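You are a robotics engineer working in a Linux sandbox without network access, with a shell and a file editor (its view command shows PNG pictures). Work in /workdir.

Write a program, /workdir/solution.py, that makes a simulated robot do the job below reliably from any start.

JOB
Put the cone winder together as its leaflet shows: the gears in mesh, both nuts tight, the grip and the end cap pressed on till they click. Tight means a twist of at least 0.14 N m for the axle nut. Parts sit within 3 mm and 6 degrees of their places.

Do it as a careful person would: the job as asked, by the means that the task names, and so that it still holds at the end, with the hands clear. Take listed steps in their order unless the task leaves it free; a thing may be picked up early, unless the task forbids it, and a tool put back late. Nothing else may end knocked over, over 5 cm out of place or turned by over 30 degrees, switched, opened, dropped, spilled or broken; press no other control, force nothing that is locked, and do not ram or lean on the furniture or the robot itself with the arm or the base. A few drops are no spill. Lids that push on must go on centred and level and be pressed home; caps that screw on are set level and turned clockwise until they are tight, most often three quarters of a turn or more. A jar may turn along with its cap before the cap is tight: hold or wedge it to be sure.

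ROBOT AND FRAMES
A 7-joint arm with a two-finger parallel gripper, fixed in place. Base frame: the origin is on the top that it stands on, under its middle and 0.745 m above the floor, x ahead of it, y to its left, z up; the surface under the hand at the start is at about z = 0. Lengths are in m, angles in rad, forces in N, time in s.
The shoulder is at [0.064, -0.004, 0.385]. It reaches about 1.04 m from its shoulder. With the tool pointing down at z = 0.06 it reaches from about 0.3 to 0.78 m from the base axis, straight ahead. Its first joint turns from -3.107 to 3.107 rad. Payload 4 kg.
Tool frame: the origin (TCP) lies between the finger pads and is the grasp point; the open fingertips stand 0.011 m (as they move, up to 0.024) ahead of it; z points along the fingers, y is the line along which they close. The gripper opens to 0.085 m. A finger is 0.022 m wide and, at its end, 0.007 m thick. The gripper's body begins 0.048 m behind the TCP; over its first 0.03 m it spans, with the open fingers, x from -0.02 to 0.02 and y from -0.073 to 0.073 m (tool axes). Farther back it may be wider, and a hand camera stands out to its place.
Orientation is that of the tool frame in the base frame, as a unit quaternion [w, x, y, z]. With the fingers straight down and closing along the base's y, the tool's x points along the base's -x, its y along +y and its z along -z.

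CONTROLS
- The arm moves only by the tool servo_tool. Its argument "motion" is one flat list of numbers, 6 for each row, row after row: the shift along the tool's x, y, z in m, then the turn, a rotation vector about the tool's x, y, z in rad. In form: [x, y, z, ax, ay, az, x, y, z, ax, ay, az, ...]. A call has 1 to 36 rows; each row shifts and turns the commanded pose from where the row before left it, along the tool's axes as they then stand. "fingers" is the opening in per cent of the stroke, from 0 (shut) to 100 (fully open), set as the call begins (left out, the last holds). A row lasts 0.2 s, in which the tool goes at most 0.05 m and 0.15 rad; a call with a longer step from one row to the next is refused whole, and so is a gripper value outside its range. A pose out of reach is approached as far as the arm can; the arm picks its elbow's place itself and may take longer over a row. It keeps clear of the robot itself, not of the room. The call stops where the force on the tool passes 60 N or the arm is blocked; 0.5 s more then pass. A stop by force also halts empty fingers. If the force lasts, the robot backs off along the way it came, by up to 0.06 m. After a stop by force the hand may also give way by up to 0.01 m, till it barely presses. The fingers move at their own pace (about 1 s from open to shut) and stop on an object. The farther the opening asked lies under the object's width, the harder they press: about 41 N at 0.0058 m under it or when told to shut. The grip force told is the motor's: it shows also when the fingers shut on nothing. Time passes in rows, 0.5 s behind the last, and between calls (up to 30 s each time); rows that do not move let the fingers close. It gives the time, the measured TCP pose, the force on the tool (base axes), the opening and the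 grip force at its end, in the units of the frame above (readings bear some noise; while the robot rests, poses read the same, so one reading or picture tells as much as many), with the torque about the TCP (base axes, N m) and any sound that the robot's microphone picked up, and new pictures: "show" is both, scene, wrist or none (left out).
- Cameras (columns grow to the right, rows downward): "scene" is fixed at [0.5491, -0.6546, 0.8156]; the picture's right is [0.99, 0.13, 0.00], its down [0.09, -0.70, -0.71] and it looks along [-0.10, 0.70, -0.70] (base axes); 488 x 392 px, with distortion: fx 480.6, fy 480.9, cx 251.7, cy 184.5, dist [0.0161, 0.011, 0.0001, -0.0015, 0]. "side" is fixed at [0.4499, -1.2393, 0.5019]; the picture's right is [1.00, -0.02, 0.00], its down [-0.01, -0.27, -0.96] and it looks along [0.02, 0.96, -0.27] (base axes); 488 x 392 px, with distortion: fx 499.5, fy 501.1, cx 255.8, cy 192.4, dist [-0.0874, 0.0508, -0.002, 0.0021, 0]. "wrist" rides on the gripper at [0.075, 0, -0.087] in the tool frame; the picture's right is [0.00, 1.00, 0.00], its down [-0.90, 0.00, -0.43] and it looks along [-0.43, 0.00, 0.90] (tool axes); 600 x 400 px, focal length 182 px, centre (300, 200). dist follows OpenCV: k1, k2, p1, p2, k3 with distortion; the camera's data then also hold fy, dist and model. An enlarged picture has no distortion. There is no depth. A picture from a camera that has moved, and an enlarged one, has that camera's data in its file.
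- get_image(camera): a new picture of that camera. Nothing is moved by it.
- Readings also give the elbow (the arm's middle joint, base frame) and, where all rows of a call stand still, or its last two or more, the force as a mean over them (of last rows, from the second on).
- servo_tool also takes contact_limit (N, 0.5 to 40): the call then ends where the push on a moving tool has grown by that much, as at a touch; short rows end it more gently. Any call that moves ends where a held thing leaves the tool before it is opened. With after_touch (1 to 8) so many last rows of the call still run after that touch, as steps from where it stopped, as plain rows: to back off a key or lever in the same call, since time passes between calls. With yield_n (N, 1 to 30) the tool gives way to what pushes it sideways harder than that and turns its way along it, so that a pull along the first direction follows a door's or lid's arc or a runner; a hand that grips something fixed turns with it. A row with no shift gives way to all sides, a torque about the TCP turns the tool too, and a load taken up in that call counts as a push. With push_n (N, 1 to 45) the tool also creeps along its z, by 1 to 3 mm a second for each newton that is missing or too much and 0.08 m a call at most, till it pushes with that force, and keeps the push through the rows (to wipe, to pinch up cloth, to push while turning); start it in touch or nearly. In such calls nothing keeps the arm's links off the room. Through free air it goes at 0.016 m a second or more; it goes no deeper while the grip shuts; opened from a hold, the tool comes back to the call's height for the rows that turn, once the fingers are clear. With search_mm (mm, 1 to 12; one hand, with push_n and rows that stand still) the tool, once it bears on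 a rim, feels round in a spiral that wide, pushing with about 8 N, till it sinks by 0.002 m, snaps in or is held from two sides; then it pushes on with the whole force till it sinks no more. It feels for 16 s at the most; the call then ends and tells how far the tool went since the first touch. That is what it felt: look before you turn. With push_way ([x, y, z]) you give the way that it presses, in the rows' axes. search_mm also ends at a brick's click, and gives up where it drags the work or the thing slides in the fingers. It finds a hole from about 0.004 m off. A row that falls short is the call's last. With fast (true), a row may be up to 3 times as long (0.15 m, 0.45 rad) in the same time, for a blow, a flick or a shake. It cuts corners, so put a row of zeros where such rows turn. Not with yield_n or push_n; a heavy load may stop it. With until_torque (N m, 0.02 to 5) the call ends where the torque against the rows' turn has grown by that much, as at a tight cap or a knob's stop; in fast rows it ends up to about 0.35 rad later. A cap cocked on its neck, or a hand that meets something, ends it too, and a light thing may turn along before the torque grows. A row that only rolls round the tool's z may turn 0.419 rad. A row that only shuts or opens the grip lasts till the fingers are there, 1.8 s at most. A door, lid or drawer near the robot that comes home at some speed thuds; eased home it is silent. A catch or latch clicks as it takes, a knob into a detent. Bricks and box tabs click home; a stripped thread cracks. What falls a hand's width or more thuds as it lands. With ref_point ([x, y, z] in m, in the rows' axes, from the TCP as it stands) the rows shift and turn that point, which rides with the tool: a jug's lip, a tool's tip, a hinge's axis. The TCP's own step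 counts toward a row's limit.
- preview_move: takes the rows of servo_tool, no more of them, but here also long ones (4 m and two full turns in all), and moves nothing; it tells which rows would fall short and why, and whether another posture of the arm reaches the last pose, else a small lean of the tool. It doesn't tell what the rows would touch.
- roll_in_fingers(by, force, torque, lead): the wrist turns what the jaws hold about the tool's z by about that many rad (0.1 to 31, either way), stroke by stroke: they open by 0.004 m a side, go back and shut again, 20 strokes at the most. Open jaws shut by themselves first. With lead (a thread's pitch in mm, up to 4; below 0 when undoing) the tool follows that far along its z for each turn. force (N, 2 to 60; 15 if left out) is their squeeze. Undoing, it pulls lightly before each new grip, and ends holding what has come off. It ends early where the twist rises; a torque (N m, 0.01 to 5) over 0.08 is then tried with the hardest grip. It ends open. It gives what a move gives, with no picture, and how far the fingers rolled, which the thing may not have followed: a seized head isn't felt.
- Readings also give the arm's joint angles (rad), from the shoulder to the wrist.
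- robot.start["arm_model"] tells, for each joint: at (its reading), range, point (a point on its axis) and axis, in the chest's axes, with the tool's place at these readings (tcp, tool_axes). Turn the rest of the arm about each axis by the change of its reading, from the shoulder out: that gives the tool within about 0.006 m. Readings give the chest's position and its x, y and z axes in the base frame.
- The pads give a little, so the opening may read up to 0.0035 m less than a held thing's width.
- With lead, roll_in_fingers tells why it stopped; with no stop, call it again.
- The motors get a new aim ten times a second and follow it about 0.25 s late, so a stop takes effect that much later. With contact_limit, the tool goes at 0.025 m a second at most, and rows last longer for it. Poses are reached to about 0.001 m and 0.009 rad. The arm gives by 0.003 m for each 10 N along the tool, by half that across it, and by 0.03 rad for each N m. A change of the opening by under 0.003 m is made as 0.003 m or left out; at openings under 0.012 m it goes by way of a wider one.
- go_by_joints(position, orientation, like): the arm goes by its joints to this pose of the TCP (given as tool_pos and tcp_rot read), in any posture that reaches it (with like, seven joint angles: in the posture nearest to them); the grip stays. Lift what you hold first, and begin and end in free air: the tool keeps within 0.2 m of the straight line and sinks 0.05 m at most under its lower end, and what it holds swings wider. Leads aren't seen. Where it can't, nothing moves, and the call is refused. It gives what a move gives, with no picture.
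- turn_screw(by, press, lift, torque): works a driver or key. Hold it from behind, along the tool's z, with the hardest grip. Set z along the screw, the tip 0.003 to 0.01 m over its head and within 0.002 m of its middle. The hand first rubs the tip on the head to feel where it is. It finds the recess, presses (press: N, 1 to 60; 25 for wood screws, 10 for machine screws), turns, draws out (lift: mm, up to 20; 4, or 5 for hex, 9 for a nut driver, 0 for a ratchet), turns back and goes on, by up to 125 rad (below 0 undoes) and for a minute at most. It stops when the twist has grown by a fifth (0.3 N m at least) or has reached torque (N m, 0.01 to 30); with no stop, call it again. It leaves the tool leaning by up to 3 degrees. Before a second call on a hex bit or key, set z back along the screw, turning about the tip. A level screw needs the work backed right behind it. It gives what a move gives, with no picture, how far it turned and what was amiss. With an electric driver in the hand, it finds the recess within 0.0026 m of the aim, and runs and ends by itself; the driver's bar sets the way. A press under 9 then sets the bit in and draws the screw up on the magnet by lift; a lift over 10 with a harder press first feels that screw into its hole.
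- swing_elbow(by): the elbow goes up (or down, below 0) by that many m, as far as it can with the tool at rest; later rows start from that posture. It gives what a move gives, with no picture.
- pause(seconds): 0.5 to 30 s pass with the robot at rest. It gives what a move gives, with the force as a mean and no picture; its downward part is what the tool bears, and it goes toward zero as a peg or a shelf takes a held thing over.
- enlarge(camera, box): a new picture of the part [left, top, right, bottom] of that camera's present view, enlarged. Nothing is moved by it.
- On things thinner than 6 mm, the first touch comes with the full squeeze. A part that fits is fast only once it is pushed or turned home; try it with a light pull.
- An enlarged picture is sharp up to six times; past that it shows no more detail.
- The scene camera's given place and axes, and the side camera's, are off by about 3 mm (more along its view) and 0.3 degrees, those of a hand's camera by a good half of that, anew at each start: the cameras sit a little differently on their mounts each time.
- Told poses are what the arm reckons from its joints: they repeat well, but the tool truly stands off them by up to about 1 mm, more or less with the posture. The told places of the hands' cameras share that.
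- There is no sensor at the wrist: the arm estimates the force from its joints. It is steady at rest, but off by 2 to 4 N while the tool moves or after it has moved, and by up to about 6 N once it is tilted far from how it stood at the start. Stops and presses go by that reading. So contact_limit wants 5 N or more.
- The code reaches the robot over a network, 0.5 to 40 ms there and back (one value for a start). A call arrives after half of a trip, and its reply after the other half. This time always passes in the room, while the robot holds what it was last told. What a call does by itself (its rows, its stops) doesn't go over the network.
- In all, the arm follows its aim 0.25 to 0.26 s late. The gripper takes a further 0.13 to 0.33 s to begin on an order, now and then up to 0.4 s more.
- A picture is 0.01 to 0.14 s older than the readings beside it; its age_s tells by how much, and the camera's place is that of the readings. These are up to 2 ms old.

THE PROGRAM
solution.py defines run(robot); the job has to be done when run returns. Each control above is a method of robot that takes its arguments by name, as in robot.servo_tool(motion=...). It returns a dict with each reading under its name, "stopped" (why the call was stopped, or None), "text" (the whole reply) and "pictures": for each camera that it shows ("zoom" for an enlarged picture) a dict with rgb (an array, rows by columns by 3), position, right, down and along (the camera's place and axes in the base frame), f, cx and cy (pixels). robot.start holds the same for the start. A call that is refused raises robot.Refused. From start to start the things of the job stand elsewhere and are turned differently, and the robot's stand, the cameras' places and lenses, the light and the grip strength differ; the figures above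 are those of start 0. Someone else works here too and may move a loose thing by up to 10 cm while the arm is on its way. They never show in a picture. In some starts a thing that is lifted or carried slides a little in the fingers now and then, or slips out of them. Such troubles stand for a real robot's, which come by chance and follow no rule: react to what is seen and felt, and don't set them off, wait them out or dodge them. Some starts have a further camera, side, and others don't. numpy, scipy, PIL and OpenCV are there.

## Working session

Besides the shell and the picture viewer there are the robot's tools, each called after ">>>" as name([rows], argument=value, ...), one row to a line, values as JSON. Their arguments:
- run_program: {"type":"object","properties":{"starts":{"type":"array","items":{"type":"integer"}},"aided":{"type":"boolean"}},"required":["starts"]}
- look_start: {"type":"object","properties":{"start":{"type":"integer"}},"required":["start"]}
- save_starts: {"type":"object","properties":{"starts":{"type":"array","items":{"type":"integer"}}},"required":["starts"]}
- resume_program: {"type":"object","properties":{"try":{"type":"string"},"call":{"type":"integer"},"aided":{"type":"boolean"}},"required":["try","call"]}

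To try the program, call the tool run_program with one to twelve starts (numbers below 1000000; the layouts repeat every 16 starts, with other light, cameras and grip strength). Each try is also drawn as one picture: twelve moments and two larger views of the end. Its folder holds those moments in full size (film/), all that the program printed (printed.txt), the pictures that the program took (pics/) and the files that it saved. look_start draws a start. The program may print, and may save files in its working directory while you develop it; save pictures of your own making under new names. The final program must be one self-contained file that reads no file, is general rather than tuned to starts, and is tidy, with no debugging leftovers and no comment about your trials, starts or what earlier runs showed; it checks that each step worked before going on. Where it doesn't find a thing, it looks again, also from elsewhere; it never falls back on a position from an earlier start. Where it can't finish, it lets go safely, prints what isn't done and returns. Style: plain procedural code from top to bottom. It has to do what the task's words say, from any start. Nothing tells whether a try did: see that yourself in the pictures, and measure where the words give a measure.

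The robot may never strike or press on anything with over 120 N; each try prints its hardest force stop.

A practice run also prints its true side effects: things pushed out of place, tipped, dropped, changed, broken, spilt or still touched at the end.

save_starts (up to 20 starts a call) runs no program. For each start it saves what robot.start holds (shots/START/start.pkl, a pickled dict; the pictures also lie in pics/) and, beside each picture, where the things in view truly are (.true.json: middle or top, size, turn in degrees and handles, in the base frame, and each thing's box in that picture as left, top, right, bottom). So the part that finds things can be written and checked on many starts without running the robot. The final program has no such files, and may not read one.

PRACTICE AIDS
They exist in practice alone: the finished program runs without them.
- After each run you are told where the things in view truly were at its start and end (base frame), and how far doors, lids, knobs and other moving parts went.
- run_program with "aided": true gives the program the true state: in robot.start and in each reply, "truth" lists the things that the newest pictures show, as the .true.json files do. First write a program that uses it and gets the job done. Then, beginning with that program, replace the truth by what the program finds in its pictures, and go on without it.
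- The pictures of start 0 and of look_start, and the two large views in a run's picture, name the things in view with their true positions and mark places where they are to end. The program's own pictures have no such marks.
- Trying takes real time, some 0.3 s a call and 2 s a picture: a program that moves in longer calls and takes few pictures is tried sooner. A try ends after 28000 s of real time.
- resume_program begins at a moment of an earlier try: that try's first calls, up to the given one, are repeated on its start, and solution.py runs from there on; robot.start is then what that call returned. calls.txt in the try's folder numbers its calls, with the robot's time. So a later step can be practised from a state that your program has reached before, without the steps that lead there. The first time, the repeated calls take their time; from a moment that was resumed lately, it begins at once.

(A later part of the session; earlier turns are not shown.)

```bash
cd /workdir; cat src/10_geometry.py src/20*.py
```

```text
"""Puts the cone winder together as its leaflet shows.

The hand camera finds the base board and the loose parts by matching the outlines of
their models to its pictures. Each part is then picked up, measured in the fingers and
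lowered on to its pin, and every step is checked by feel and by sight.

Poses are 4 x 4 matrices in the base frame. A part's own origin is the middle of its
underside; the board's is its middle at table height, with y towards the leaflet.
"""
from types import SimpleNamespace

import cv2
import numpy as np
from numpy.linalg import inv, norm
from scipy.ndimage import binary_fill_holes
from scipy.optimize import least_squares
from scipy.spatial import Delaunay, cKDTree
from scipy.spatial.transform import Rotation

MM = 0.001
PI = np.pi

# What the program knows at present about the robot and the things on the table.
now = SimpleNamespace()


# ---------------------------------------------------------------- poses

def pose(place=(0, 0, 0), turn=(0, 0, 0)):
    T = np.eye(4)
    T[:3, :3] = cv2.Rodrigues(np.array(turn, float))[0]
    T[:3, 3] = place
    return T


def level(place=(0, 0, 0), yaw=0.0):
    return pose(place, (0, 0, yaw))


def spun(T, angle):
    return T @ level(yaw=angle)


def raised(T, height):
    return pose((0, 0, height)) @ T


def apply(T, points):
    return np.asarray(points) @ T[:3, :3].T + T[:3, 3]


def turn_of(T):
    return Rotation.from_matrix(T[:3, :3]).as_rotvec()


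def yaw_of(T):
    """The bearing of a pose's x axis, read from its y axis, which stays level in a tilt."""
    return np.arctan2(-T[0, 1], T[1, 1])


def lean_of(T):
    return np.arccos(np.clip(T[2, 2], -1, 1))


def apart(A, B):
    return norm(A[:2, 3] - B[:2, 3])


def hand_pose(place, yaw, tilt=0.0):
    """The fingers down, the camera's side towards `yaw`, tilted about the line they close along."""
    return level(place, yaw) @ pose(turn=(PI, 0, 0)) @ pose(turn=(0, tilt, 0))


def heading(angle):
    return np.array([np.cos(angle), np.sin(angle), 0.0])


def wrap(angle, period=2 * PI):
    return (angle + period / 2) % period - period / 2


# ---------------------------------------------------------------- shapes (drawn in mm)

def lathe(profile, at=(0, 0), sides=32):
    """A turned shape, as rings of points, from a list of (radius, height)."""
    a = np.arange(sides) * 2 * PI / sides
    rings = [np.c_[at[0] + r * np.cos(a), at[1] + r * np.sin(a), 0 * a + z] for r, z in profile]
    return np.array(rings) * MM


def prism(corners, foot, top):
    rim = np.array(corners, float)
    core = rim.mean(0) + (rim - rim.mean(0)) * 0.01
    rings = ((core, foot), (rim, foot), (rim, top), (core, top))
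    return np.array([np.c_[ring, np.full(len(rim), z)] for ring, z in rings]) * MM


def block(x, y, foot, top, at=(0, 0)):
    return prism(np.array([(-x, -y), (x, -y), (x, y), (-x, y)]) + at, foot, top)


def gear(teeth, top):
    pitch = 1.6 * teeth
    flank = [(pitch - 3.55, 2.4), (pitch - 0.2, 2.25), (pitch + 3.05, 0.85)]
    tooth = [(r, -half) for r, half in flank] + flank[::-1]
    angles = np.arange(teeth) * 2 * PI / teeth
    return prism([r * heading(a + half / r)[:2] for a in angles for r, half in tooth], 0, top)


def stepped_pin(at, shoulder, top):
    return lathe([(4, 18), (4, shoulder - 0.6), (3.4, shoulder), (3, shoulder),
                  (3, top - 1), (2, top), (0.1, top)], at, 24)


def solid(*shapes, spacing=1.5 * MM):
    """A model for matching: its faces, and points along its edges with the faces beside them."""
    quads, normals, edges = [], [], []
    for V in shapes:
        W = np.roll(V, -1, 1)
        Q = np.stack([V[:-1], W[:-1], W[1:], V[1:]], 2)
        N = np.cross(Q[:, :, 2] - Q[:, :, 0], Q[:, :, 3] - Q[:, :, 1])
        N /= norm(N, axis=-1, keepdims=True) + 1e-15
        quads.append(Q.reshape(-1, 4, 3))
        normals.append(N.reshape(-1, 3))
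        edges.append(np.stack([V[1:-1], W[1:-1], N[:-1], N[1:]], 2).reshape(-1, 4, 3))
        edges.append(np.stack([V[:-1], V[1:], np.roll(N, 1, 1), N], 2).reshape(-1, 4, 3))
    E = np.concatenate(edges)
    E = E[np.sum(E[:, 2] * E[:, 3], 1) < 0.99999]
    length = norm(E[:, 1] - E[:, 0], axis=1)
    count = np.maximum(1, np.round(length / spacing)).astype(int)
    share = np.concatenate([(np.arange(n) + 0.5) / n for n in count])[:, None]
    E, length, count = (np.repeat(v, count, 0) for v in (E, length, count))
    return SimpleNamespace(
        quads=np.concatenate(quads), normals=np.concatenate(normals),
        points=E[:, 0] + share * (E[:, 1] - E[:, 0]), along=(E[:, 1] - E[:, 0]) / length[:, None],
        faces=E[:, 2:], length=length / count, crease=np.sum(E[:, 2] * E[:, 3], 1) < 0.8)


def skin(*shapes, spacing=4 * MM):
    """Points spread over the surface of shapes, for measuring clearances."""
    points = []
    for V in shapes:
        W = np.roll(V, -1, 1)
        for a, b, c, d in np.stack([V[:-1], W[:-1], V[1:], W[1:]], 2).reshape(-1, 4, 3):
            u = np.linspace(0, 1, 2 + int(max(norm(b - a), norm(d - c)) / spacing))[:, None, None]
            v = np.linspace(0, 1, 2 + int(norm(c - a) / spacing))[:, None]
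            points.append(((a + (b - a) * u) * (1 - v) + (c + (d - c) * u) * v).reshape(-1, 3))
    points = np.concatenate(points)
    return points[np.unique(np.round(points / spacing), axis=0, return_index=True)[1]]


# ---------------------------------------------------------------- the kit

AXLE_1, AXLE_2, AXLE_3 = (-88, 0), (-7.4, 0), (44.2, 0)
ROLLER_PIN, DOWELS, CRANK_PIN = (112, -30), (112, 27), (-37, 0)

PINS = [stepped_pin(AXLE_1, 53.5, 64.3), stepped_pin(AXLE_2, 53.5, 64.3),
        lathe([(4, 18), (4, 65.6), (2.8, 66.8), (0.1, 66.8)], AXLE_3, 24),
        stepped_pin(ROLLER_PIN, 43.2, 51.7)]
PINS += [lathe([(3, 18), (3, 29.5), (2, 30.5), (0.1, 30.5)], np.add(DOWELS, (0, y)), 24)
         for y in (-11, 11)]
SCREWS = [lathe([(4.5, 17), (4.5, 17.6), (3.5, 18.6), (0.1, 18.6)], (x, y), 24)
          for x in (-138.2, 138.2) for y in (-48.15, 48.15)]
BOARD_MODEL = solid(*PINS, *SCREWS)
SLAB_MODEL = solid(block(150, 60, 0, 18), spacing=4 * MM)
BOARD_SKIN = skin(block(150, 60, 0, 18), *PINS)

# The leaflet leans back from its foot edge, which is its origin.
LEAFLET_LEAN = 0.471
LEAFLET_MODEL = solid(apply(pose(turn=(-LEAFLET_LEAN, 0, 0)), block(210, 0.5, 0, 297)), spacing=5 * MM)

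PIN_ON_CRANK = lathe([(4, 12), (4, 35), (3, 36), (0.1, 36)], CRANK_PIN, 24)
PIN_ON_CRANK_MODEL = solid(PIN_ON_CRANK)
GUIDE_EYE = apply(pose((0, 0, 0.0963), (0, PI / 2, 0)), lathe(
    [(7.85 + 2.67 * np.cos(a), 2.67 * np.sin(a)) for a in np.linspace(-PI, PI, 13)], sides=24))
GUIDE_HOLES = [lathe([(3.5, 16.22), (3.4, 16.22), (3.4, 15)], (0, y), 16) for y in (-11, 11)]


def kind_of(name, shapes, tint, shows, width, reach, waist, count=1, repeats=0, proud=0):
    """A kind of part, of which the kit has `count`. Its tint is its colour against the table's,
    and it `shows` that share of its edges in a picture. The fingertips go down to `reach` mm above
    its underside; the pads bear at its `waist`, `width` mm apart. Its outline `repeats` so often in
    a full turn (0: it is round). It stands `proud` of its seat by so many mm until it is pressed or
    screwed home."""
    points = skin(*shapes)
    height, radius = max(shape[..., 2].max() for shape in shapes), norm(points[:, :2], axis=1).max()
    return SimpleNamespace(
        name=name, model=solid(*shapes), skin=points, tint=np.array(tint), shows=shows,
        width=width * MM, reach=reach * MM, waist=waist * MM, count=count, repeats=repeats,
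        proud=proud * MM, height=height, radius=radius,
        size=max(height, 2 * radius), middle=np.array([0, 0, points[:, 2].mean()]))


COLLAR = kind_of(
    "collar", [lathe([(4.25, 5), (4.25, 0), (9.2, 0), (10, 0.8), (10, 9.2), (9.2, 10), (4.25, 10), (4.25, 5)])],
    tint=(0.03, 0.01, 0.45), shows=0.82, width=20, reach=2.5, waist=5, count=3)
CRANK = kind_of(
    "crank gear", [gear(32, 12), lathe([(15, 12), (15, 24), (4.2, 24), (4.2, 12)]), PIN_ON_CRANK],
    tint=(0.1, -0.17, 0.3), shows=0.48, width=30, reach=14, waist=19, repeats=32)
IDLER = kind_of(
    "idler gear", [gear(18, 12), lathe([(12, 12), (12, 24), (4.25, 24), (4.25, 12)])],
    tint=(0.33, -0.21, -0.45), shows=0.43, width=24, reach=14, waist=12, repeats=18)
NUT = kind_of(
    "nut", [lathe([(3.2, 6), (3.2, 0), (6.1, 0), (6.1, 4.5), (10.4, 4.5), (11, 5.1), (11, 12.4), (10.4, 13),
                   (3.2, 13), (3.2, 6)])],
    tint=(0.22, -0.85, -0.2), shows=0.78, width=22, reach=3.5, waist=8.5, count=2, proud=6.5)
GRIP = kind_of(
    "grip", [lathe([(4.3, 20), (4.3, 0), (8.3, 0), (8.3, 24), (11.2, 35.5), (11.2, 38), (10.4, 44),
                    (9.2, 46.7), (6.8, 48), (0.1, 48)])],
    tint=(0.96, -0.17, -0.65), shows=0.78, width=23, reach=20, waist=37, proud=1.5)
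SPINDLE = kind_of(
    "spindle", [gear(14, 14), lathe([(0.1, 15.6), (27.2, 15.6), (27.2, 19.2), (22.6, 19.2),
                                     (12.75, 94.7), (8.1, 99.2), (0.1, 99.2)])],
    tint=(0.17, -0.28, 0.05), shows=0.55, width=34.6, reach=60, waist=62, repeats=14)
ROLLER = kind_of(
    "roller", [lathe([(4.15, 12), (4.15, 0), (12.2, 0), (13, 0.8), (13, 7.2), (9.2, 9.5), (9.2, 14.5),
                      (13, 16.8), (13, 23.2), (12.2, 24), (4.15, 24), (4.15, 12)])],
    tint=(-0.34, 0.21, -0.3), shows=0.68, width=26, reach=3, waist=12)
CAP = kind_of(
    "end cap", [lathe([(3.5, 8), (3.5, 0), (9, 0), (9, 11), (8.55, 12.05), (7.5, 12.5), (0.1, 12.5)])],
    tint=(0.02, 0.02, -0.85), shows=0.8, width=18, reach=2.5, waist=6, proud=1.5)
GUIDE = kind_of(
    "yarn guide", [block(10.9, 19.8, 0, 16.2), block(6.8, 6.7, 16.2, 86.8), GUIDE_EYE, *GUIDE_HOLES],
    tint=(0.4, -0.26, -0.9), shows=0.62, width=13.6, reach=45, waist=58, repeats=2)
CONE = kind_of(
    "cone", [lathe([(21.5, 15), (23.4, 0), (25.4, 0), (10.5, 110.3), (8.4, 110.3), (10.4, 95)])],
    tint=(-0.19, -0.33, -0.4), shows=0.7, width=29, reach=80, waist=82)
KINDS = [CRANK, CONE, SPINDLE, IDLER, GUIDE, GRIP, ROLLER, NUT, COLLAR, CAP]  # the largest first
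REVERSIBLE = (COLLAR, ROLLER)


def part_of(kind, T, merit, on_table):
    """A part at pose T. It is `on_table` if it stands there upright."""
    return SimpleNamespace(kind=kind, T=T, merit=merit, on_table=on_table, fitted=False, width=kind.width)


def end_for_end(kind, T):
    return T @ pose((0, 0, kind.height), (PI, 0, 0))


def lowest(part):
    return apply(part.T, part.kind.model.points)[:, 2].min()
```

```bash
cd /workdir; cat src/40_arm.py src/50_camera.py src/60_board.py
```

```text
# ---------------------------------------------------------------- the arm

SHOULDER = np.array([0.06, 0.0, 0.385])
UPPER_ARM, FOREARM, WRIST_TO_TCP = 0.4208, 0.3143, 0.3095
FULL_GAP = 0.085
OVER_PARTS, OVER_LEAFLETS = 0.125, 0.29
HAND_SKIN = np.r_[  # the gripper's body, the camera with its bracket, and the wrist, in the tool frame
    skin(block(20, 30, -100, -48), block(28.5, 15, -100, -80, (68.5, 0)), block(12.5, 20, -100, -80, (-42.5, 0)),
         spacing=8 * MM),
    skin(block(22.5, 48, -150, -137, (52.5, 0)), lathe([(60, -300), (50, -250), (47, -200), (47, -150), (40, -100)]),
         spacing=14 * MM)]


class Slipped(Exception):
    """The held part has left the fingers."""


def tool():
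    w, x, y, z = now.reading["tcp_rot"]
    return pose(now.reading["tool_pos"], Rotation.from_quat([x, y, z, w]).as_rotvec())


def bearing_of(point):
    return np.arctan2(point[1] - SHOULDER[1], point[0] - SHOULDER[0])


def fingertip(gap):
    """How far the fingertips stand ahead of the TCP at an opening."""
    return np.sqrt(0.0571 ** 2 - (gap / 2 - 0.005) ** 2) - 0.0325


def hand_skin(gap):
    """Points on the hand and its fingers at an opening, in the tool frame."""
    tip, half = fingertip(gap), gap / 2
    rib = np.array([(0.011, half, tip), (0.011, half + 0.007, tip), (0.011, half + 0.013, tip - 0.007),
                    (0.014, half + 0.014, tip - 0.037), (0.015, half + 0.033, tip - 0.045),
                    (0.02, 0.066 + gap / 12, -0.07), (0.02, 0.06 + gap / 6, -0.09)])
    rib = np.concatenate([np.linspace(a, b, 2 + int(norm(b - a) / 0.005)) for a, b in zip(rib, rib[1:])])
    return np.concatenate([HAND_SKIN, *(rib * (x, y, 1) for x in (-1, -0.5, 0, 0.5, 1) for y in (-1, 1))])


def forward(joints):
    """The tool's pose and the arm's Jacobian at these joint angles."""
    arm = now.robot.start["arm_model"]
    T, axes = pose(now.robot.start["chest position"]), []
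    for angle, point, axis in zip(np.subtract(joints, arm["at"]), arm["point"], arm["axis"]):
        axes.append((apply(T, point), T[:3, :3] @ axis))
        T = T @ pose(point, np.multiply(axis, angle)) @ pose(np.negative(point))
    end = pose(arm["tcp"])
    end[:3, :3] = np.transpose(arm["tool_axes"])
    T = T @ end
    points, axes = np.array(axes).transpose(1, 0, 2)
    return T, np.c_[np.cross(axes, T[:3, 3] - points), axes].T


def rough_posture(T):
    """Joint angles for T with the elbow straight over the arm's line; None if it is too near or far."""
    wrist = apply(T, (0, 0, -WRIST_TO_TCP)) - SHOULDER
    span, bearing = norm(wrist), np.arctan2(wrist[1], wrist[0])
    if not 0.25 < span < 0.73:
        return None
    shoulder = np.arccos(wrist[2] / span) - np.arccos(
        (UPPER_ARM ** 2 + span ** 2 - FOREARM ** 2) / (2 * UPPER_ARM * span))
    elbow = np.arccos((span ** 2 - UPPER_ARM ** 2 - FOREARM ** 2) / (2 * UPPER_ARM * FOREARM))
    pitch = np.arctan2(T[:3, 2] @ heading(bearing), T[2, 2]) % (2 * PI)
    roll = wrap(yaw_of(T) + PI - bearing)
    return np.array([bearing, shoulder, 0, elbow, 0, pitch - shoulder - elbow, roll])


def roughly_in_reach(T):
    joints = rough_posture(T)
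    return joints is not None and 0.4 < joints[3] < 2.46 and abs(joints[6]) < 2.75


def posture(T):
    """Joint angles that reach T without flipping the wrist; None if there are none."""
    joints = rough_posture(T)
    for _ in range(0 if joints is None else 12):
        U, J = forward(joints)
        miss = np.r_[T[:3, 3] - U[:3, 3], turn_of(T @ inv(U))]
        if np.abs(miss).max() < 1e-3:
            return joints if np.all(np.abs(joints) < (3, 2.1, 1.2, 2.52, 1.5, 2, 3.03)) else None
        joints = joints + J.T @ np.linalg.solve(J @ J.T + 1e-5 * np.eye(6), miss)
    return None


def rows_for(poses):
    steps = [inv(A) @ B for A, B in zip([now.aim, *poses], poses)]
    return [float(v) for step in steps for v in (*step[:3, 3], *turn_of(step))]


def holds():
    return now.reading["gripper_force"] > 1.5 and now.reading["finger_gap"] > 0.004


def mislay(part):
    """Forgets where a part is, and notes that it has to be looked for near there."""
    now.parts = [other for other in now.parts if other is not part]
    now.mislaid.append((part.kind, apply(part.T, part.kind.middle) * (1, 1, 0)))


def note(reading):
    """Keeps the robot's newest reading, and with it the pose of the held part."""
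    now.reading = reading
    now.clicked |= "snap" in str(reading.get("heard"))
    if now.held:
        now.held.T = tool() @ now.grasp
        if not holds():
            mislay(now.held)
            now.held, now.aim = None, tool()
            raise Slipped


def servo(poses, **options):
    """Takes the tool through poses. True if it got to the last one."""
    for first in range(0, len(poses), 36):
        some = poses[first:first + 36]
        note(now.robot.servo_tool(motion=rows_for(some), **options))
        now.aim = some[-1]
        if now.reading["stopped"] or "push_n" in options or norm((tool() - now.aim)[:3, 3]) > 0.006:
            now.aim = tool()
            return False
    return True


def line_to(T, step):
    shift, turn = (T - now.aim)[:3, 3], turn_of(inv(now.aim) @ T)
    count = max(1, int(np.ceil(max(norm(shift) / step, norm(turn) / 0.12))))
    return [pose(shift * t) @ now.aim @ pose(turn=turn * t) for t in np.arange(1, count + 1) / count]


def move(T, step=0.03):
    return servo(line_to(T, step) + [T])


def feel_to(T, limit=8):
    """Goes slowly to T, or until the tool touches something. True if it got there."""
    if servo(line_to(T, 0.004) + [T], contact_limit=limit):
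        return True
    now.aim[:3, :3] = T[:3, :3]
    return False


def would_reach(*poses):
    return "every row is in reach" in now.robot.preview_move(motion=rows_for(poses))["text"]


def set_fingers(gap):
    servo([now.aim], fingers=float(np.clip(gap / FULL_GAP * 100, 0, 100)))


def hop(path):
    """Goes by the joints to the end of a path of poses with their joint angles. Where the arm finds
    no way, it goes by halves. True if it got there."""
    T, joints = path[-1]
    x, y, z, w = Rotation.from_matrix(T[:3, :3]).as_quat()
    try:
        note(now.robot.go_by_joints(position=T[:3, 3].tolist(), orientation=[w, x, y, z], like=joints.tolist()))
    except now.robot.Refused:
        half = len(path) // 2
        return hop(path[:half]) and hop(path[half:]) if half > 2 else move(T)
    now.aim = tool() if now.reading["stopped"] else T
    return not now.reading["stopped"]


def cells_of(points):
    """The cells that points lie in, on a map of 2 mm cells round the board."""
    return tuple(np.moveaxis(np.clip((points - now.board[:3, 3])[..., :2] / 0.002 + 300, 0, 599), -1, 0).astype(int))


def obstacles(but=None):
    """Everything known that the hand must keep clear of, as a tree of points and a map of heights."""
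    parts = [apply(part.T, part.kind.skin) for part in now.parts if part is not but and part is not now.held]
    points, heights = np.concatenate([apply(now.board, BOARD_SKIN), *parts]), np.zeros((600, 600))
    np.maximum.at(heights, cells_of(points), points[:, 2])
    return cKDTree(points), cv2.morphologyEx(heights, cv2.MORPH_CLOSE, np.ones((4, 4)))


def gaps(things, points, enough):
    """How far points are, up to `enough`, from obstacles and the leaflet, with all that lies under
    them, and from the wall behind the leaflet."""
    tree, heights = things
    x, y, z = np.moveaxis(apply(inv(now.leaflet), points), -1, 0)
    over_leaflet = np.maximum(z * np.sin(LEAFLET_LEAN) - y * np.cos(LEAFLET_LEAN), z - 0.267)
    leaflet = norm(np.maximum(0, [np.abs(x) - 0.21, over_leaflet]), axis=0)
    nearest = tree.query(points, distance_upper_bound=enough)[0]
    nearest[(points[..., 2] < heights[cells_of(points)]) & (points[..., 2] > 0)] = 0
    return np.clip(np.min([nearest, leaflet, 0.195 - y], 0), 0, enough)


def clearance(things, points, enough):
    return gaps(things, points, enough).min()


def route(start, joints, T, headroom):
    """The lowest way from over one pose to over another that is clear of everything, as poses with
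    their joint angles. Where the arm can lift no higher, the way may be as tight as its start."""
    things, body = obstacles(), hand_skin(now.reading["finger_gap"])
    if now.held:
        body = np.r_[body, apply(now.grasp, now.held.kind.skin[::3])]

    def margins(path):
        swept = np.concatenate([apply(U, body) for U, _ in path])
        return np.array([swept[:, 2].min() - headroom, clearance(things, swept, 0.02) - 0.02])

    first = start, np.array(joints)
    for height in np.arange(0.14, 0.46, 0.02):
        ends = [raised(U, max(0, height - U[2, 3])) for U in (start, T)]
        lifted, last = ((U, posture(U)) for U in ends)
        first = first if lifted[1] is None else lifted
        if last[1] is not None:
            count = 2 + int(np.max(np.abs(last[1] - first[1]) / ((0.03,) * 6 + (0.15,))))
            between = [(forward(q)[0], q) for q in np.linspace(first[1], last[1], count)[1:-1]]
            slack = 0 if first is lifted else np.clip(0.002 - margins([first]), 0, (0.1, 0.016))
            if np.all(margins([first, *between, last]) + slack >= 0):
                return [first, *between, last]
    return None


def follow(path, T):
    """Goes up, along a route and down to T. True if it got there."""
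    if path[0][0][2, 3] > now.aim[2, 3] and not move(path[0][0]):
        return False
    ends = [*range(25, len(path) - 5, 25), len(path)]
    return all(hop(path[first:last]) for first, last in zip([0, *ends], ends)) and move(T)


def travel(T, headroom=OVER_PARTS):
    """Takes the tool to T, if need be by way of an easy posture over the board. Where the arm can't
    leave its posture, it first goes higher. True if it got there."""
    path = route(now.aim, now.reading["joint angles"], T, headroom)
    if path:
        return follow(path, T)
    via = hand_pose(now.board[:3, 3] + (0, 0, 0.25), bearing_of(now.board[:3, 3]))
    onward = posture(via) is not None and route(via, posture(via), T, headroom)
    while onward:
        there = route(now.aim, now.reading["joint angles"], via, OVER_PARTS)
        if there:
            return follow(there, via) and follow(onward, T)
        if now.aim[2, 3] > 0.45 or not move(raised(now.aim, 0.05)):
            break
    return False


# ---------------------------------------------------------------- the cameras

def picture_from(shot):
    T = pose(shot["position"])
    T[:3, :3] = np.transpose([shot["right"], shot["down"], shot["along"]])
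    return SimpleNamespace(T=T, f=shot["f"], centre=np.array([shot["cx"], shot["cy"]]) - 0.5,
                           rgb=shot["rgb"], slopes={}, fingers=[])


def snap(point, span):
    """An enlarged picture from the hand camera that shows `span` m around a point."""
    whole, hand = picture_from(now.robot.start["pictures"]["wrist"]), tool()
    whole.T = hand @ now.mount
    size = np.array(whole.rgb.shape[1::-1])
    half = size / 2 * np.clip(span / norm(point - whole.T[:3, 3]) * whole.f / size[1], 1 / 6, 1)
    middle = np.clip(pixels(whole, point), half, size - half)
    reply = now.robot.enlarge(camera="wrist", box=[*map(float, np.r_[middle - half, middle + half])])
    picture = picture_from(reply["pictures"]["zoom"])
    picture.T[:3, 3] -= now.camera_error[:3, 3]
    picture.T[:3, :3] = now.camera_error[:3, :3].T @ picture.T[:3, :3]
    picture.eye = whole.T @ now.mount_error
    picture.T = picture.eye @ inv(whole.T) @ picture.T
    gap = now.reading["finger_gap"] / MM
    tip = fingertip(gap * MM) / MM
    blocks = [block(12.5, 9, tip - 60, tip + 1.2, (0, side * (gap / 2 + 8.2))) for side in (-1, 1)]
    picture.hand, picture.fingers = hand, [(solid(*blocks, spacing=1), hand)]
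    return picture


def close_up(part):
    kind = part.kind
    return snap(apply(part.T, kind.middle), max(2 * kind.radius, 0.6 * kind.height) + 0.028)


def ground(centre, half, step, height=0.0):
    """A square grid of points at one height, rows along y."""
    marks = np.arange(-half, half, step)
    x, y = np.meshgrid(centre[0] + marks, centre[1] + marks)
    return np.stack([x, y, 0 * x + height], -1)


def in_view(picture, points):
    """Which points lie in the picture and, for the hand camera, ahead of the fingers."""
    seen = inside(picture, pixels(picture, points), 1)
    if picture.fingers:
        rays = (points - picture.eye[:3, 3]) @ picture.hand[:3, :3]
        seen &= rays[..., 0] > -0.55 * rays[..., 2]
    return seen


def look_down(point, height=0.32, turn=0.0):
    """Takes the hand camera over a point; for a near or far one the hand leans towards it."""
    bearing, distance = bearing_of(point), norm((point - SHOULDER)[:2])
    tilt = np.clip(2 * (distance - np.clip(distance, 0.28, 0.62)), -0.35, 0.4) * np.cos(turn)
    reach = np.clip(distance - 0.04 * np.cos(turn) - 0.2 * tilt, 0.26, 0.62 + 0.2 * abs(tilt))
    place = SHOULDER * (1, 1, 0) + reach * heading(bearing) + (0, 0, height)
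    return travel(hand_pose(place, bearing + turn, tilt), OVER_LEAFLETS)


# ---------------------------------------------------------------- finding the board

def board_guesses(picture, centre, half, step):
    """Where a picture shows an evenly warm-coloured slab of the board's size, best first."""
    points = ground(centre, half, step, 0.018)
    seen = in_view(picture, points)
    rgb = sample(picture.rgb, pixels(picture, points) * seen[..., None]).astype(np.float32) + 6
    warmth = np.clip(np.log(rgb[..., 0] ** 2 / rgb[..., 1] / rgb[..., 2]), 0, 1.5)
    warmth = np.where(seen, warmth, 0.5).astype(np.float32)
    patch, scores = ground((0, 0), 0.19, step), []
    yaws = np.radians(np.arange(0, 180, 3))
    for yaw in yaws:
        x, y, _ = np.abs(apply(level(yaw=-yaw), patch)).transpose(2, 0, 1)
        slab = (x < 0.15) & (y < 0.06)
        rim = (x < 0.175) & (y < 0.085) & ~slab
        mean, square, around = (cv2.filter2D(image, -1, np.float32(mask / mask.sum()))
                                for image, mask in ((warmth, slab), (warmth ** 2, slab), (warmth, rim)))
        scores.append(mean - around - np.sqrt(np.abs(square - mean ** 2)))
    best, yaw, guesses = np.max(scores, 0), yaws[np.argmax(scores, 0)], []
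    while len(guesses) < 2 and best.max() > 0.1:
        cell = np.unravel_index(np.argmax(best), best.shape)
        guesses.append(level(points[cell] * (1, 1, 0), yaw[cell]))
        best[norm(points - points[cell], axis=-1) < 0.15] = 0
    return guesses


def measure_board(guess):
    """Pictures the board's pins with the hand turned four ways. That gives the board's pose and
    the errors of the hand camera's told place. None if it is not the board."""
    centre = guess[:3, 3]
    now.camera_error = now.mount_error = pose()
    if not look_down(centre):
        return None
    guess = board_guesses(snap(centre, 0.45), centre, 0.25, 0.002)
    if not guess:
        return None
    board, hands, told, pictures = guess[0], [], [], []
    for turn, height in zip((np.arange(4) - 1.5) * PI / 2, (0.2, 0.125, 0.2, 0.125)):
        if not travel(hand_pose(raised(board, height)[:3, 3], bearing_of(board[:3, 3]) + turn)):
            return None
        hands.append(tool())
        told.append(picture_from(now.robot.get_image(camera="wrist")["pictures"]["wrist"]).T)
        pictures += [snap(apply(board, (x, 0, 0.035)), 0.13) for x in (-0.08, 0.08)]

    def average(poses):
        turn = Rotation.from_matrix([T[:3, :3] for T in poses]).mean().as_rotvec()
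        return pose(np.mean([T[:3, 3] for T in poses], 0), turn)

    now.mount = average([inv(hand) @ camera for hand, camera in zip(hands, told)])
    error = average([camera @ inv(hand @ now.mount) for hand, camera in zip(hands, told)])
    error[:3, 3] = np.mean([(camera - hand @ now.mount)[:3, 3] for hand, camera in zip(hands, told)], 0)
    for picture in pictures:
        picture.T[:3, 3] -= error[:3, 3]
        picture.T[:3, :3] = error[:3, :3].T @ picture.T[:3, :3]
    spread = [0.01, 0.01, 0, 0, 0, 0.05]
    board = max((fit(BOARD_MODEL, spun(board, yaw), pictures, spread, search=40, reaches=(6,))
                 for yaw in (0, PI)), key=lambda found: found[1])[0]
    board = fit(BOARD_MODEL, board, pictures, spread, search=16, reaches=(6,))[0]
    board, score, mount_error = fit(BOARD_MODEL, board, pictures, spread + [0.002] * 3 + [0.003] * 3,
                                    search=16, reaches=(6, 4, 3, 2.5))
    if score < 0.35:
        return None
    now.camera_error, now.mount_error = error, mount_error
    return board


def find_board():
    """Looks for the board in the scene camera's picture, then with the hand camera all round."""
    size = now.robot.start["pictures"]["scene"]["rgb"].shape
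    for bearing in (None, 0.0, -0.9, 0.9, -1.8, 1.8):
        if bearing is None:
            reply = now.robot.enlarge(camera="scene", box=[0, 0, size[1], size[0]])
            picture = picture_from(reply["pictures"]["zoom"])
        elif look_down(SHOULDER + 0.42 * heading(bearing), 0.42):
            picture = snap(tool()[:3, 3] * (1, 1, 0), 2.0)
        else:
            continue
        for guess in board_guesses(picture, SHOULDER, 0.9, 0.005):
            if 0.3 < norm((guess[:3, 3] - SHOULDER)[:2]) < 0.72:
                board = measure_board(guess)
                if board is not None:
                    return board
    raise RuntimeError("the base board was not found")
```

```bash
cd /workdir; cat src/80_handle.py
```

```text
# ---------------------------------------------------------------- picking up and setting down

PAD = 0.011  # half the width of a finger pad
SQUEEZE = 0.007  # how far the opening is set under a part's width to hold it
TILTS = (0, -0.25, 0.25, -0.4, 0.4, -0.55, 0.55, -0.7, 0.7, 0.85, 1.0)
ALL_ROUND = np.radians(np.arange(0, 360, 6))


def has_fallen(part):
    return lean_of(part.T) > 0.7


def opening_for(part):
    return part.width + (0.014 if has_fallen(part) else 0.0095)


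def top_grasp(kind, T, yaw, tilt=0.0):
    """The hand's pose for holding a part from its top. A tilted hand takes a low part near the
    lower corner of its pads."""
    corner = np.clip(0.02 * tilt, -0.009, 0.009) * (kind.height - kind.reach < 0.012)
    height = kind.reach - abs(corner) / 9 + (PAD - abs(corner)) * abs(np.sin(tilt)) * (kind.reach < 0.016)
    return T @ hand_pose((0, 0, height), yaw, tilt) @ pose((corner, 0, -fingertip(kind.width)))


def top_yaws(kind, tilt):
    """The fingers close on flats of the crank gear's hub, beside its pin, and beside the guide's eye."""
    if kind is CRANK:
        return np.radians([-36, 0, 36, 144, 180, 216])
    if kind is GUIDE:
        return np.radians([90, 270] if abs(tilt) < 0.5 else [0, 90, 180, 270])
    return ALL_ROUND


def fallen_grasp(part, yaw, tilt):
    """The hand's pose for holding a fallen part by its waist."""
    corner = np.clip(0.005 * tilt, -0.003, 0.003)
    x, y, z = apply(part.T, (0, 0, part.kind.waist))
    z = max(z - 0.006, lowest(part) + 0.0025 + (PAD - abs(corner)) * abs(np.sin(tilt)))
    return hand_pose((x, y, z), yaw, tilt) @ pose((corner, 0, -fingertip(part.width)))


def width_between_pads(part, G):
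    x, y, z = apply(inv(G) @ part.T, part.kind.model.points).T
    between = (np.abs(x) < PAD) & (z > -0.012) & (z < fingertip(part.width))
    return np.ptp(y[between]) if has_fallen(part) and between.any() else part.width


def way_down(part, grasp, most_tilt=1.3):
    """How the hand best puts down a part that it holds so: upright if it can, else on its side, else
    as it is. Gives a cost, and the hand's pose with the part over the origin."""
    kind, body = part.kind, hand_skin(opening_for(part))
    square = spun(grasp, np.arctan2(-grasp[1, 0], grasp[1, 1]))
    leans = [(0, 0), (1.5, PI / 2), (1.5, -PI / 2), (0 if kind in REVERSIBLE else 3, PI)]
    choices = [(cost, pose(turn=(0, lean, 0)) @ inv(square)) for cost, lean in sorted(leans)]
    for cost, G in choices * int(abs(grasp[1, 2]) < 0.7) + [(4, hand_pose((0, 0, 0), 0))]:
        G = pose(-apply(G @ grasp, kind.middle)) @ G
        foot, finger = apply(G @ grasp, kind.skin)[:, 2].min(), apply(G, body)[:, 2].min() - 0.002
        tilt = np.arctan2(G[2, 0], -G[2, 2])
        if cost == 4 or (foot - finger < 0.009 * most_tilt and -0.7 * most_tilt < tilt < most_tilt):
            return cost, raised(G, -min(foot, finger))


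def over(G, kind):
    """The hand's pose above G from where it looks before it goes down."""
    return raised(G, max(0.15 - G[2, 3], kind.height - kind.reach + 0.03))


def rating_for(part):
    """A function that rates a pose of the hand, opened for a part or else shut, by the room it has and by
    the arm's ease; -inf if it can't be used. Poses like one that has been tried before rate low."""
    things = obstacles(but=part if part and not has_fallen(part) else None)
    body = hand_skin(opening_for(part) if part else 0)
    clutter = now.ground[now.clutter]
    clutter = cKDTree(np.concatenate([np.zeros((1, 3)), *(clutter + (0, 0, z) for z in (0.01, 0.03, 0.05))]))

    def rating(G):
        if not (roughly_in_reach(G) and roughly_in_reach(raised(G, max(0, 0.19 - G[2, 3])))):
            return -np.inf
        points = apply(G, body)
        room = clearance(things, points, 0.02) if points[:, 2].min() > 0.001 else 0
        if room < 0.002:
            return -np.inf
        joints = rough_posture(G)
        near_base, stretched = max(0.0, joints[3] - 2.1), max(0.0, 0.75 - joints[3])
        from_clutter = clutter.query(points[points[:, 2] < 0.07], distance_upper_bound=0.02)[0].min(initial=0.02)
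        repeats = sum(apart(G, F) < 0.02 and norm(turn_of(G @ inv(F))) < 0.3 for F in now.tried)
        return (50 * room + 500 * min(room, 0.006) + 60 * from_clutter
                - (0.15 + 3 * near_base) * abs(joints[6]) - 4 * (near_base + stretched + repeats))

    return rating


def ranked(hands, part, worth=lambda G: 0.0):
    """Those of the hand's poses that can be used, the best first."""
    rated = [(merit + worth(G), G) for merit, G in zip(map(rating_for(part), hands), hands) if merit > -np.inf]
    return [G for _, G in sorted(rated, key=lambda choice: -choice[0])]


def fallen_grasps(part):
    """The hand's poses that close squarely across a fallen part."""
    along = np.arctan2(part.T[1, 2], part.T[0, 2])
    yaws = ALL_ROUND if lean_of(part.T) > 2.9 else (along, along + PI)
    return [fallen_grasp(part, yaw, tilt) for tilt in TILTS for yaw in yaws]


def grasps(part, seats):
    """The ways to take a loose part, the best first. A standing part is best taken straight down and
    so that it can be seated, a fallen one so that it can be stood up."""
    kind, T = part.kind, part.T
    if has_fallen(part):
        askew = [fallen_grasp(part, yaw, tilt) for tilt in TILTS[:5] for yaw in ALL_ROUND if kind.size < 0.05]
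        hands = fallen_grasps(part) + [G for G in askew if width_between_pads(part, G) < opening_for(part) - 0.004]
    else:
        hands = [top_grasp(kind, T, yaw, tilt) for tilt in TILTS for yaw in top_yaws(kind, tilt)]
    hands += [G @ pose((aside, 0, 0)) for G in hands if G[2, 2] < -0.99 for aside in (-0.006, 0.006)]
    things, body = obstacles(but=part), hand_skin(opening_for(part))

    def worth(G):
        grasp = inv(G) @ T
        tilt, aside = PI - lean_of(grasp), abs(apply(grasp, (0, 0, kind.waist))[0])
        if has_fallen(part):
            return -4 * way_down(part, grasp)[0] - 10 * abs(grasp[1, 2]) - (PI - lean_of(G)) - 100 * aside
        if tilt > 0.1:
            return -2 - 3 * tilt
        if len(seats) > 2:
            return -300 * aside
        return -300 * aside + max((200 * clearance(things, apply(H, body), 0.008) if roughly_in_reach(H) else -1.0
                                   for H in (seat @ inv(grasp) for seat in seats)), default=0.0)

    return ranked([G for G in hands if abs(G[2, 1]) < 0.27 and part.width < 0.07], part, worth)


def go_over(hands, kind):
    """Goes above the first of the hand's poses that the arm can get down to, and returns it."""
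    tried = []
    for G in hands:
        if len(tried) < 6 and all(norm(turn_of(G @ inv(H))) > 0.14 or apart(G, H) > 0.03 for H in tried):
            tried.append(G)
            if travel(over(G, kind)) and would_reach(G):
                return G
            now.tried.append(G)
    return None


def measure_loose(part):
    """Measures a loose part closely, with all around it. False if it isn't where it was."""
    kind, spin = part.kind, 0.1 * (part.kind.repeats > 0)
    take_stock(snap(part.T[:3, 3], 0.26))
    if part.on_table:
        there = [other for other in loose_parts(kind) if apart(other.T, part.T) < 0.012]
        if not there:
            return False
        now.parts = [part if other is there[0] else other for other in now.parts]
        part.T, spread = there[0].T, [0.003, 0.003, 0, 0, 0, spin]
    else:
        spread = [0.002, 0.002, 0, 0, 0, spin * (not has_fallen(part))]
    picture, covers = close_up(part), near_covers(part.T[:3, 3], part)
    T = best_of(kind.model, spins(kind, part.T) if part.on_table else [part.T], picture, 16, covers)[0]
    part.T, score, _ = fit(kind.model, T, [picture], spread, covers)
    if kind is CRANK:
        part.T = by_crank_pin(part.T, picture)
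    if kind is CAP and part.on_table:
        part.T = by_cap_bore(part.T, [picture])
        part.on_table = not has_fallen(part)
    if kind is COLLAR and part.on_table and fit(NUT.model, T, [picture], spread, covers)[1] > score:
        part.kind, part.width = NUT, NUT.width  # a nut that shines looks white
    elif score < 0.5 * kind.shows:
        mislay(part)
    return score > 0.5 * kind.shows and part.kind is kind


def pick_up(part, seats=()):
    """Takes a loose part. True if it is in the fingers."""
    kind = part.kind
    set_fingers(opening_for(part))
    hands = grasps(part, seats)
    if not (hands and travel(over(hands[0], kind)) or look_down(part.T[:3, 3])):
        return False
    G = go_over(grasps(part, seats), kind) if measure_loose(part) else None
    if G is None:
        return False
    if move(raised(G, kind.height - kind.reach + 0.012)) and (feel_to(G, 10) or feel_to(G, 6)):
        width, may_turn = width_between_pads(part, G), has_fallen(part) and kind is not CONE
        set_fingers(0 if may_turn else width - SQUEEZE)
        if holds() and (may_turn or abs(now.reading["finger_gap"] - width) < 0.004):
            now.held, now.grasp = part, inv(tool()) @ part.T
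            now.grasp[1, 3] -= apply(now.grasp, kind.middle)[1]
            part.on_table, part.width = False, width
            measure_held(slid=may_turn)
            move(raised(now.aim, 0.05), 0.015)
            return True
        set_fingers(opening_for(part))
        mislay(part)
    now.tried.append(G)
    move(over(G, kind))
    return False


def measure_held(slid=True):
    """Measures how the part sits in the fingers, in which it may have slid or swung. True if it shows well."""
    part, kind = now.held, now.held.kind
    part.T = tool() @ now.grasp
    picture = close_up(part)
    pads = tool() @ pose(apply(now.grasp, (0, 0, kind.waist)))
    tapered = kind in (GRIP, SPINDLE, CONE)
    spread = [0.001 - 0.0008 * slid, 0.001, 0.003 * slid, 0.03 if tapered else 0.003, 0.03, 0.03 * (kind.repeats > 0)]

    def likeliest(poses):
        return max(poses, key=lambda T: best_shift(picture, outline(kind.model, T, picture), 6)[0])

    def swung(T, turn):
        return pads @ pose(turn=turn) @ inv(pads) @ T

    def in_step(T):
        return likeliest(spins(kind, T)) if kind.repeats > 2 else T

    T, score, _ = fit(kind.model, in_step(part.T), [picture], spread, search=12, frame=pads)
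    if slid:
        U = in_step(likeliest([raised(part.T, -slide) for slide in np.arange(-0.004, 0.02, 0.002)]))
        U = likeliest([swung(U, (0, pitch, 0)) for pitch in np.arange(-0.48, 0.5, 0.06)])
        U = likeliest([swung(U, (roll * tapered, 0, 0)) for roll in np.arange(-0.16, 0.17, 0.04)])
        U, other_score, _ = fit(kind.model, U, [picture], spread, search=12, frame=pads)
        margin = 0.25 if kind is CAP else 0.05  # the black cap shows badly between the black fingers
        T, score = (U, other_score) if other_score > score + margin else (T, score)
    if score > 0.5 * kind.shows:
        part.T, now.grasp = T, inv(tool()) @ T
    return score > 0.5 * kind.shows


def let_go():
    """Opens the fingers and takes them up, clear of the part."""
    part, now.held = now.held, None
    set_fingers(opening_for(part))
    move(over(now.aim, part.kind))


def free_spots(kind):
    """Bare places on the table, well in reach and with room round them, each with its merit."""
    distance = norm((now.ground - SHOULDER)[..., :2], axis=-1)
    room = cv2.distanceTransform(np.uint8(~now.clutter), cv2.DIST_L2, 5) * CELL
    room = np.minimum(room, gaps(obstacles(), now.ground + (0, 0, 0.01), 0.2)) - kind.radius
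    merit = 40 * np.minimum(room, 0.07) - 15 * np.abs(distance - 0.49) - 100 * ~(now.tabletop & (room > 0.012))
    spots = []
    while len(spots) < 14 and merit.max() > -50:
        cell = np.unravel_index(np.argmax(merit), merit.shape)
        spots.append((now.ground[cell], merit[cell]))
        merit[norm(now.ground - now.ground[cell], axis=-1) < 0.05] = -100
    return spots


def next_grasps(part, cost, down):
    """For a part that the hand's pose `down` leaves lying, the grasps that would get it further upright."""
    lying = SimpleNamespace(kind=part.kind, T=down @ now.grasp, width=part.width)
    return [G for G in fallen_grasps(lying) if way_down(lying, inv(G) @ lying.T)[0] < cost] if cost else []


def set_down():
    """Puts the held part on a free spot of the table: upright if the hand can turn so far, else so
    that it can be stood up next time."""
    part, kind = now.held, now.held.kind
    measure_held()
    for _ in range(4):
        cost, down = way_down(part, now.grasp, 1.4)
        spots, better, rating = free_spots(kind), next_grasps(part, cost, down), rating_for(part)

        def spot_of(G):
            return min(spots, key=lambda spot: norm(spot[0] - apply(G @ now.grasp, kind.middle)))

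        def worth(G):
            prospect = max([-10, *(rating(G @ inv(down) @ H) for H in better[:12])])
            return spot_of(G)[1] - 2 * abs(rough_posture(G)[6]) + 2 * prospect

        hands = [level(spot, yaw) @ down for spot, _ in spots for yaw in ALL_ROUND[::2]]
        G = go_over(ranked(hands, part, worth), kind)
        if G is None:
            continue
        spot = spot_of(G)[0]
        take_stock(snap(spot, 0.26))
        measure_held()
        now.tried.append(G)
        down = way_down(part, now.grasp, 1.5)[1]
        G = level(spot, yaw_of(G) - yaw_of(down)) @ down
        room = clearance(obstacles(), apply(G @ now.grasp, kind.skin), 0.02)
        if room > 0.01 and norm(turn_of(G @ inv(now.aim))) < 0.3 and would_reach(G):
            move(raised(G, 0.025))
            feel_to(raised(G, -0.002), 6)
            let_go()
            mislay(part)
            return
    raise RuntimeError(f"there is no room to put the {kind.name} down")


def slide_leaflet(side):
    """Slides the leaflet a little along its foot, by pushing on one end with the shut fingers."""
    shift = now.leaflet[:3, 0] * -side * 0.03
    if now.slid or obstacles()[0].query(apply(now.leaflet, LEAFLET_MODEL.points) + shift)[0].min() < 0.003:
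        return
    set_fingers(0)
    tips = [(side * 0.23, 0.012 + z * np.tan(LEAFLET_LEAN), z) for z in (0.02, 0.04, 0.06)]
    hands = [now.leaflet @ hand_pose(tip, PI / 2 + yaw, tilt) @ pose((0, 0, -fingertip(0)))
             for tip in tips for yaw in (-0.2, 0, 0.2) for tilt in (0.4, 0.55, 0.7, 0.85)]
    rating = rating_for(None)
    G = go_over(ranked(hands, None, lambda G: max(-10, rating(pose(shift - 0.03 * now.leaflet[:3, 1]) @ G))), GUIDE)
    if G is not None and feel_to(G):
        now.slid = True
        feel_to(pose(1.33 * shift) @ G, 15)
        move(pose(0.6 * shift) @ G, 0.01)
        move(over(now.aim, GUIDE))
        now.leaflet = pose(shift) @ now.leaflet
        now.leaflet = measure_leaflet(look_over(LOOKOUTS[-3:]))
    elif G is not None:
        move(over(G, GUIDE))


def make_room(part):
    """Moves the loose part that most keeps the hand from another, or else the leaflet, if it is near."""
    def ways_without(other):
        known, now.parts = now.parts, [thing for thing in now.parts if thing is not other]
        count, now.parts = len(grasps(part, ())), known
        return count

    near = [other for other in now.parts if other is not part and not other.fitted and apart(other.T, part.T) < 0.22]
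    other = max([None, *near], key=ways_without)
    x, y, _ = apply(inv(now.leaflet), part.T[:3, 3])
    if other and pick_up(other):
        set_down()
    elif 0.19 < abs(x) < 0.3 and y > -0.03:
        slide_leaflet(np.sign(x))
```

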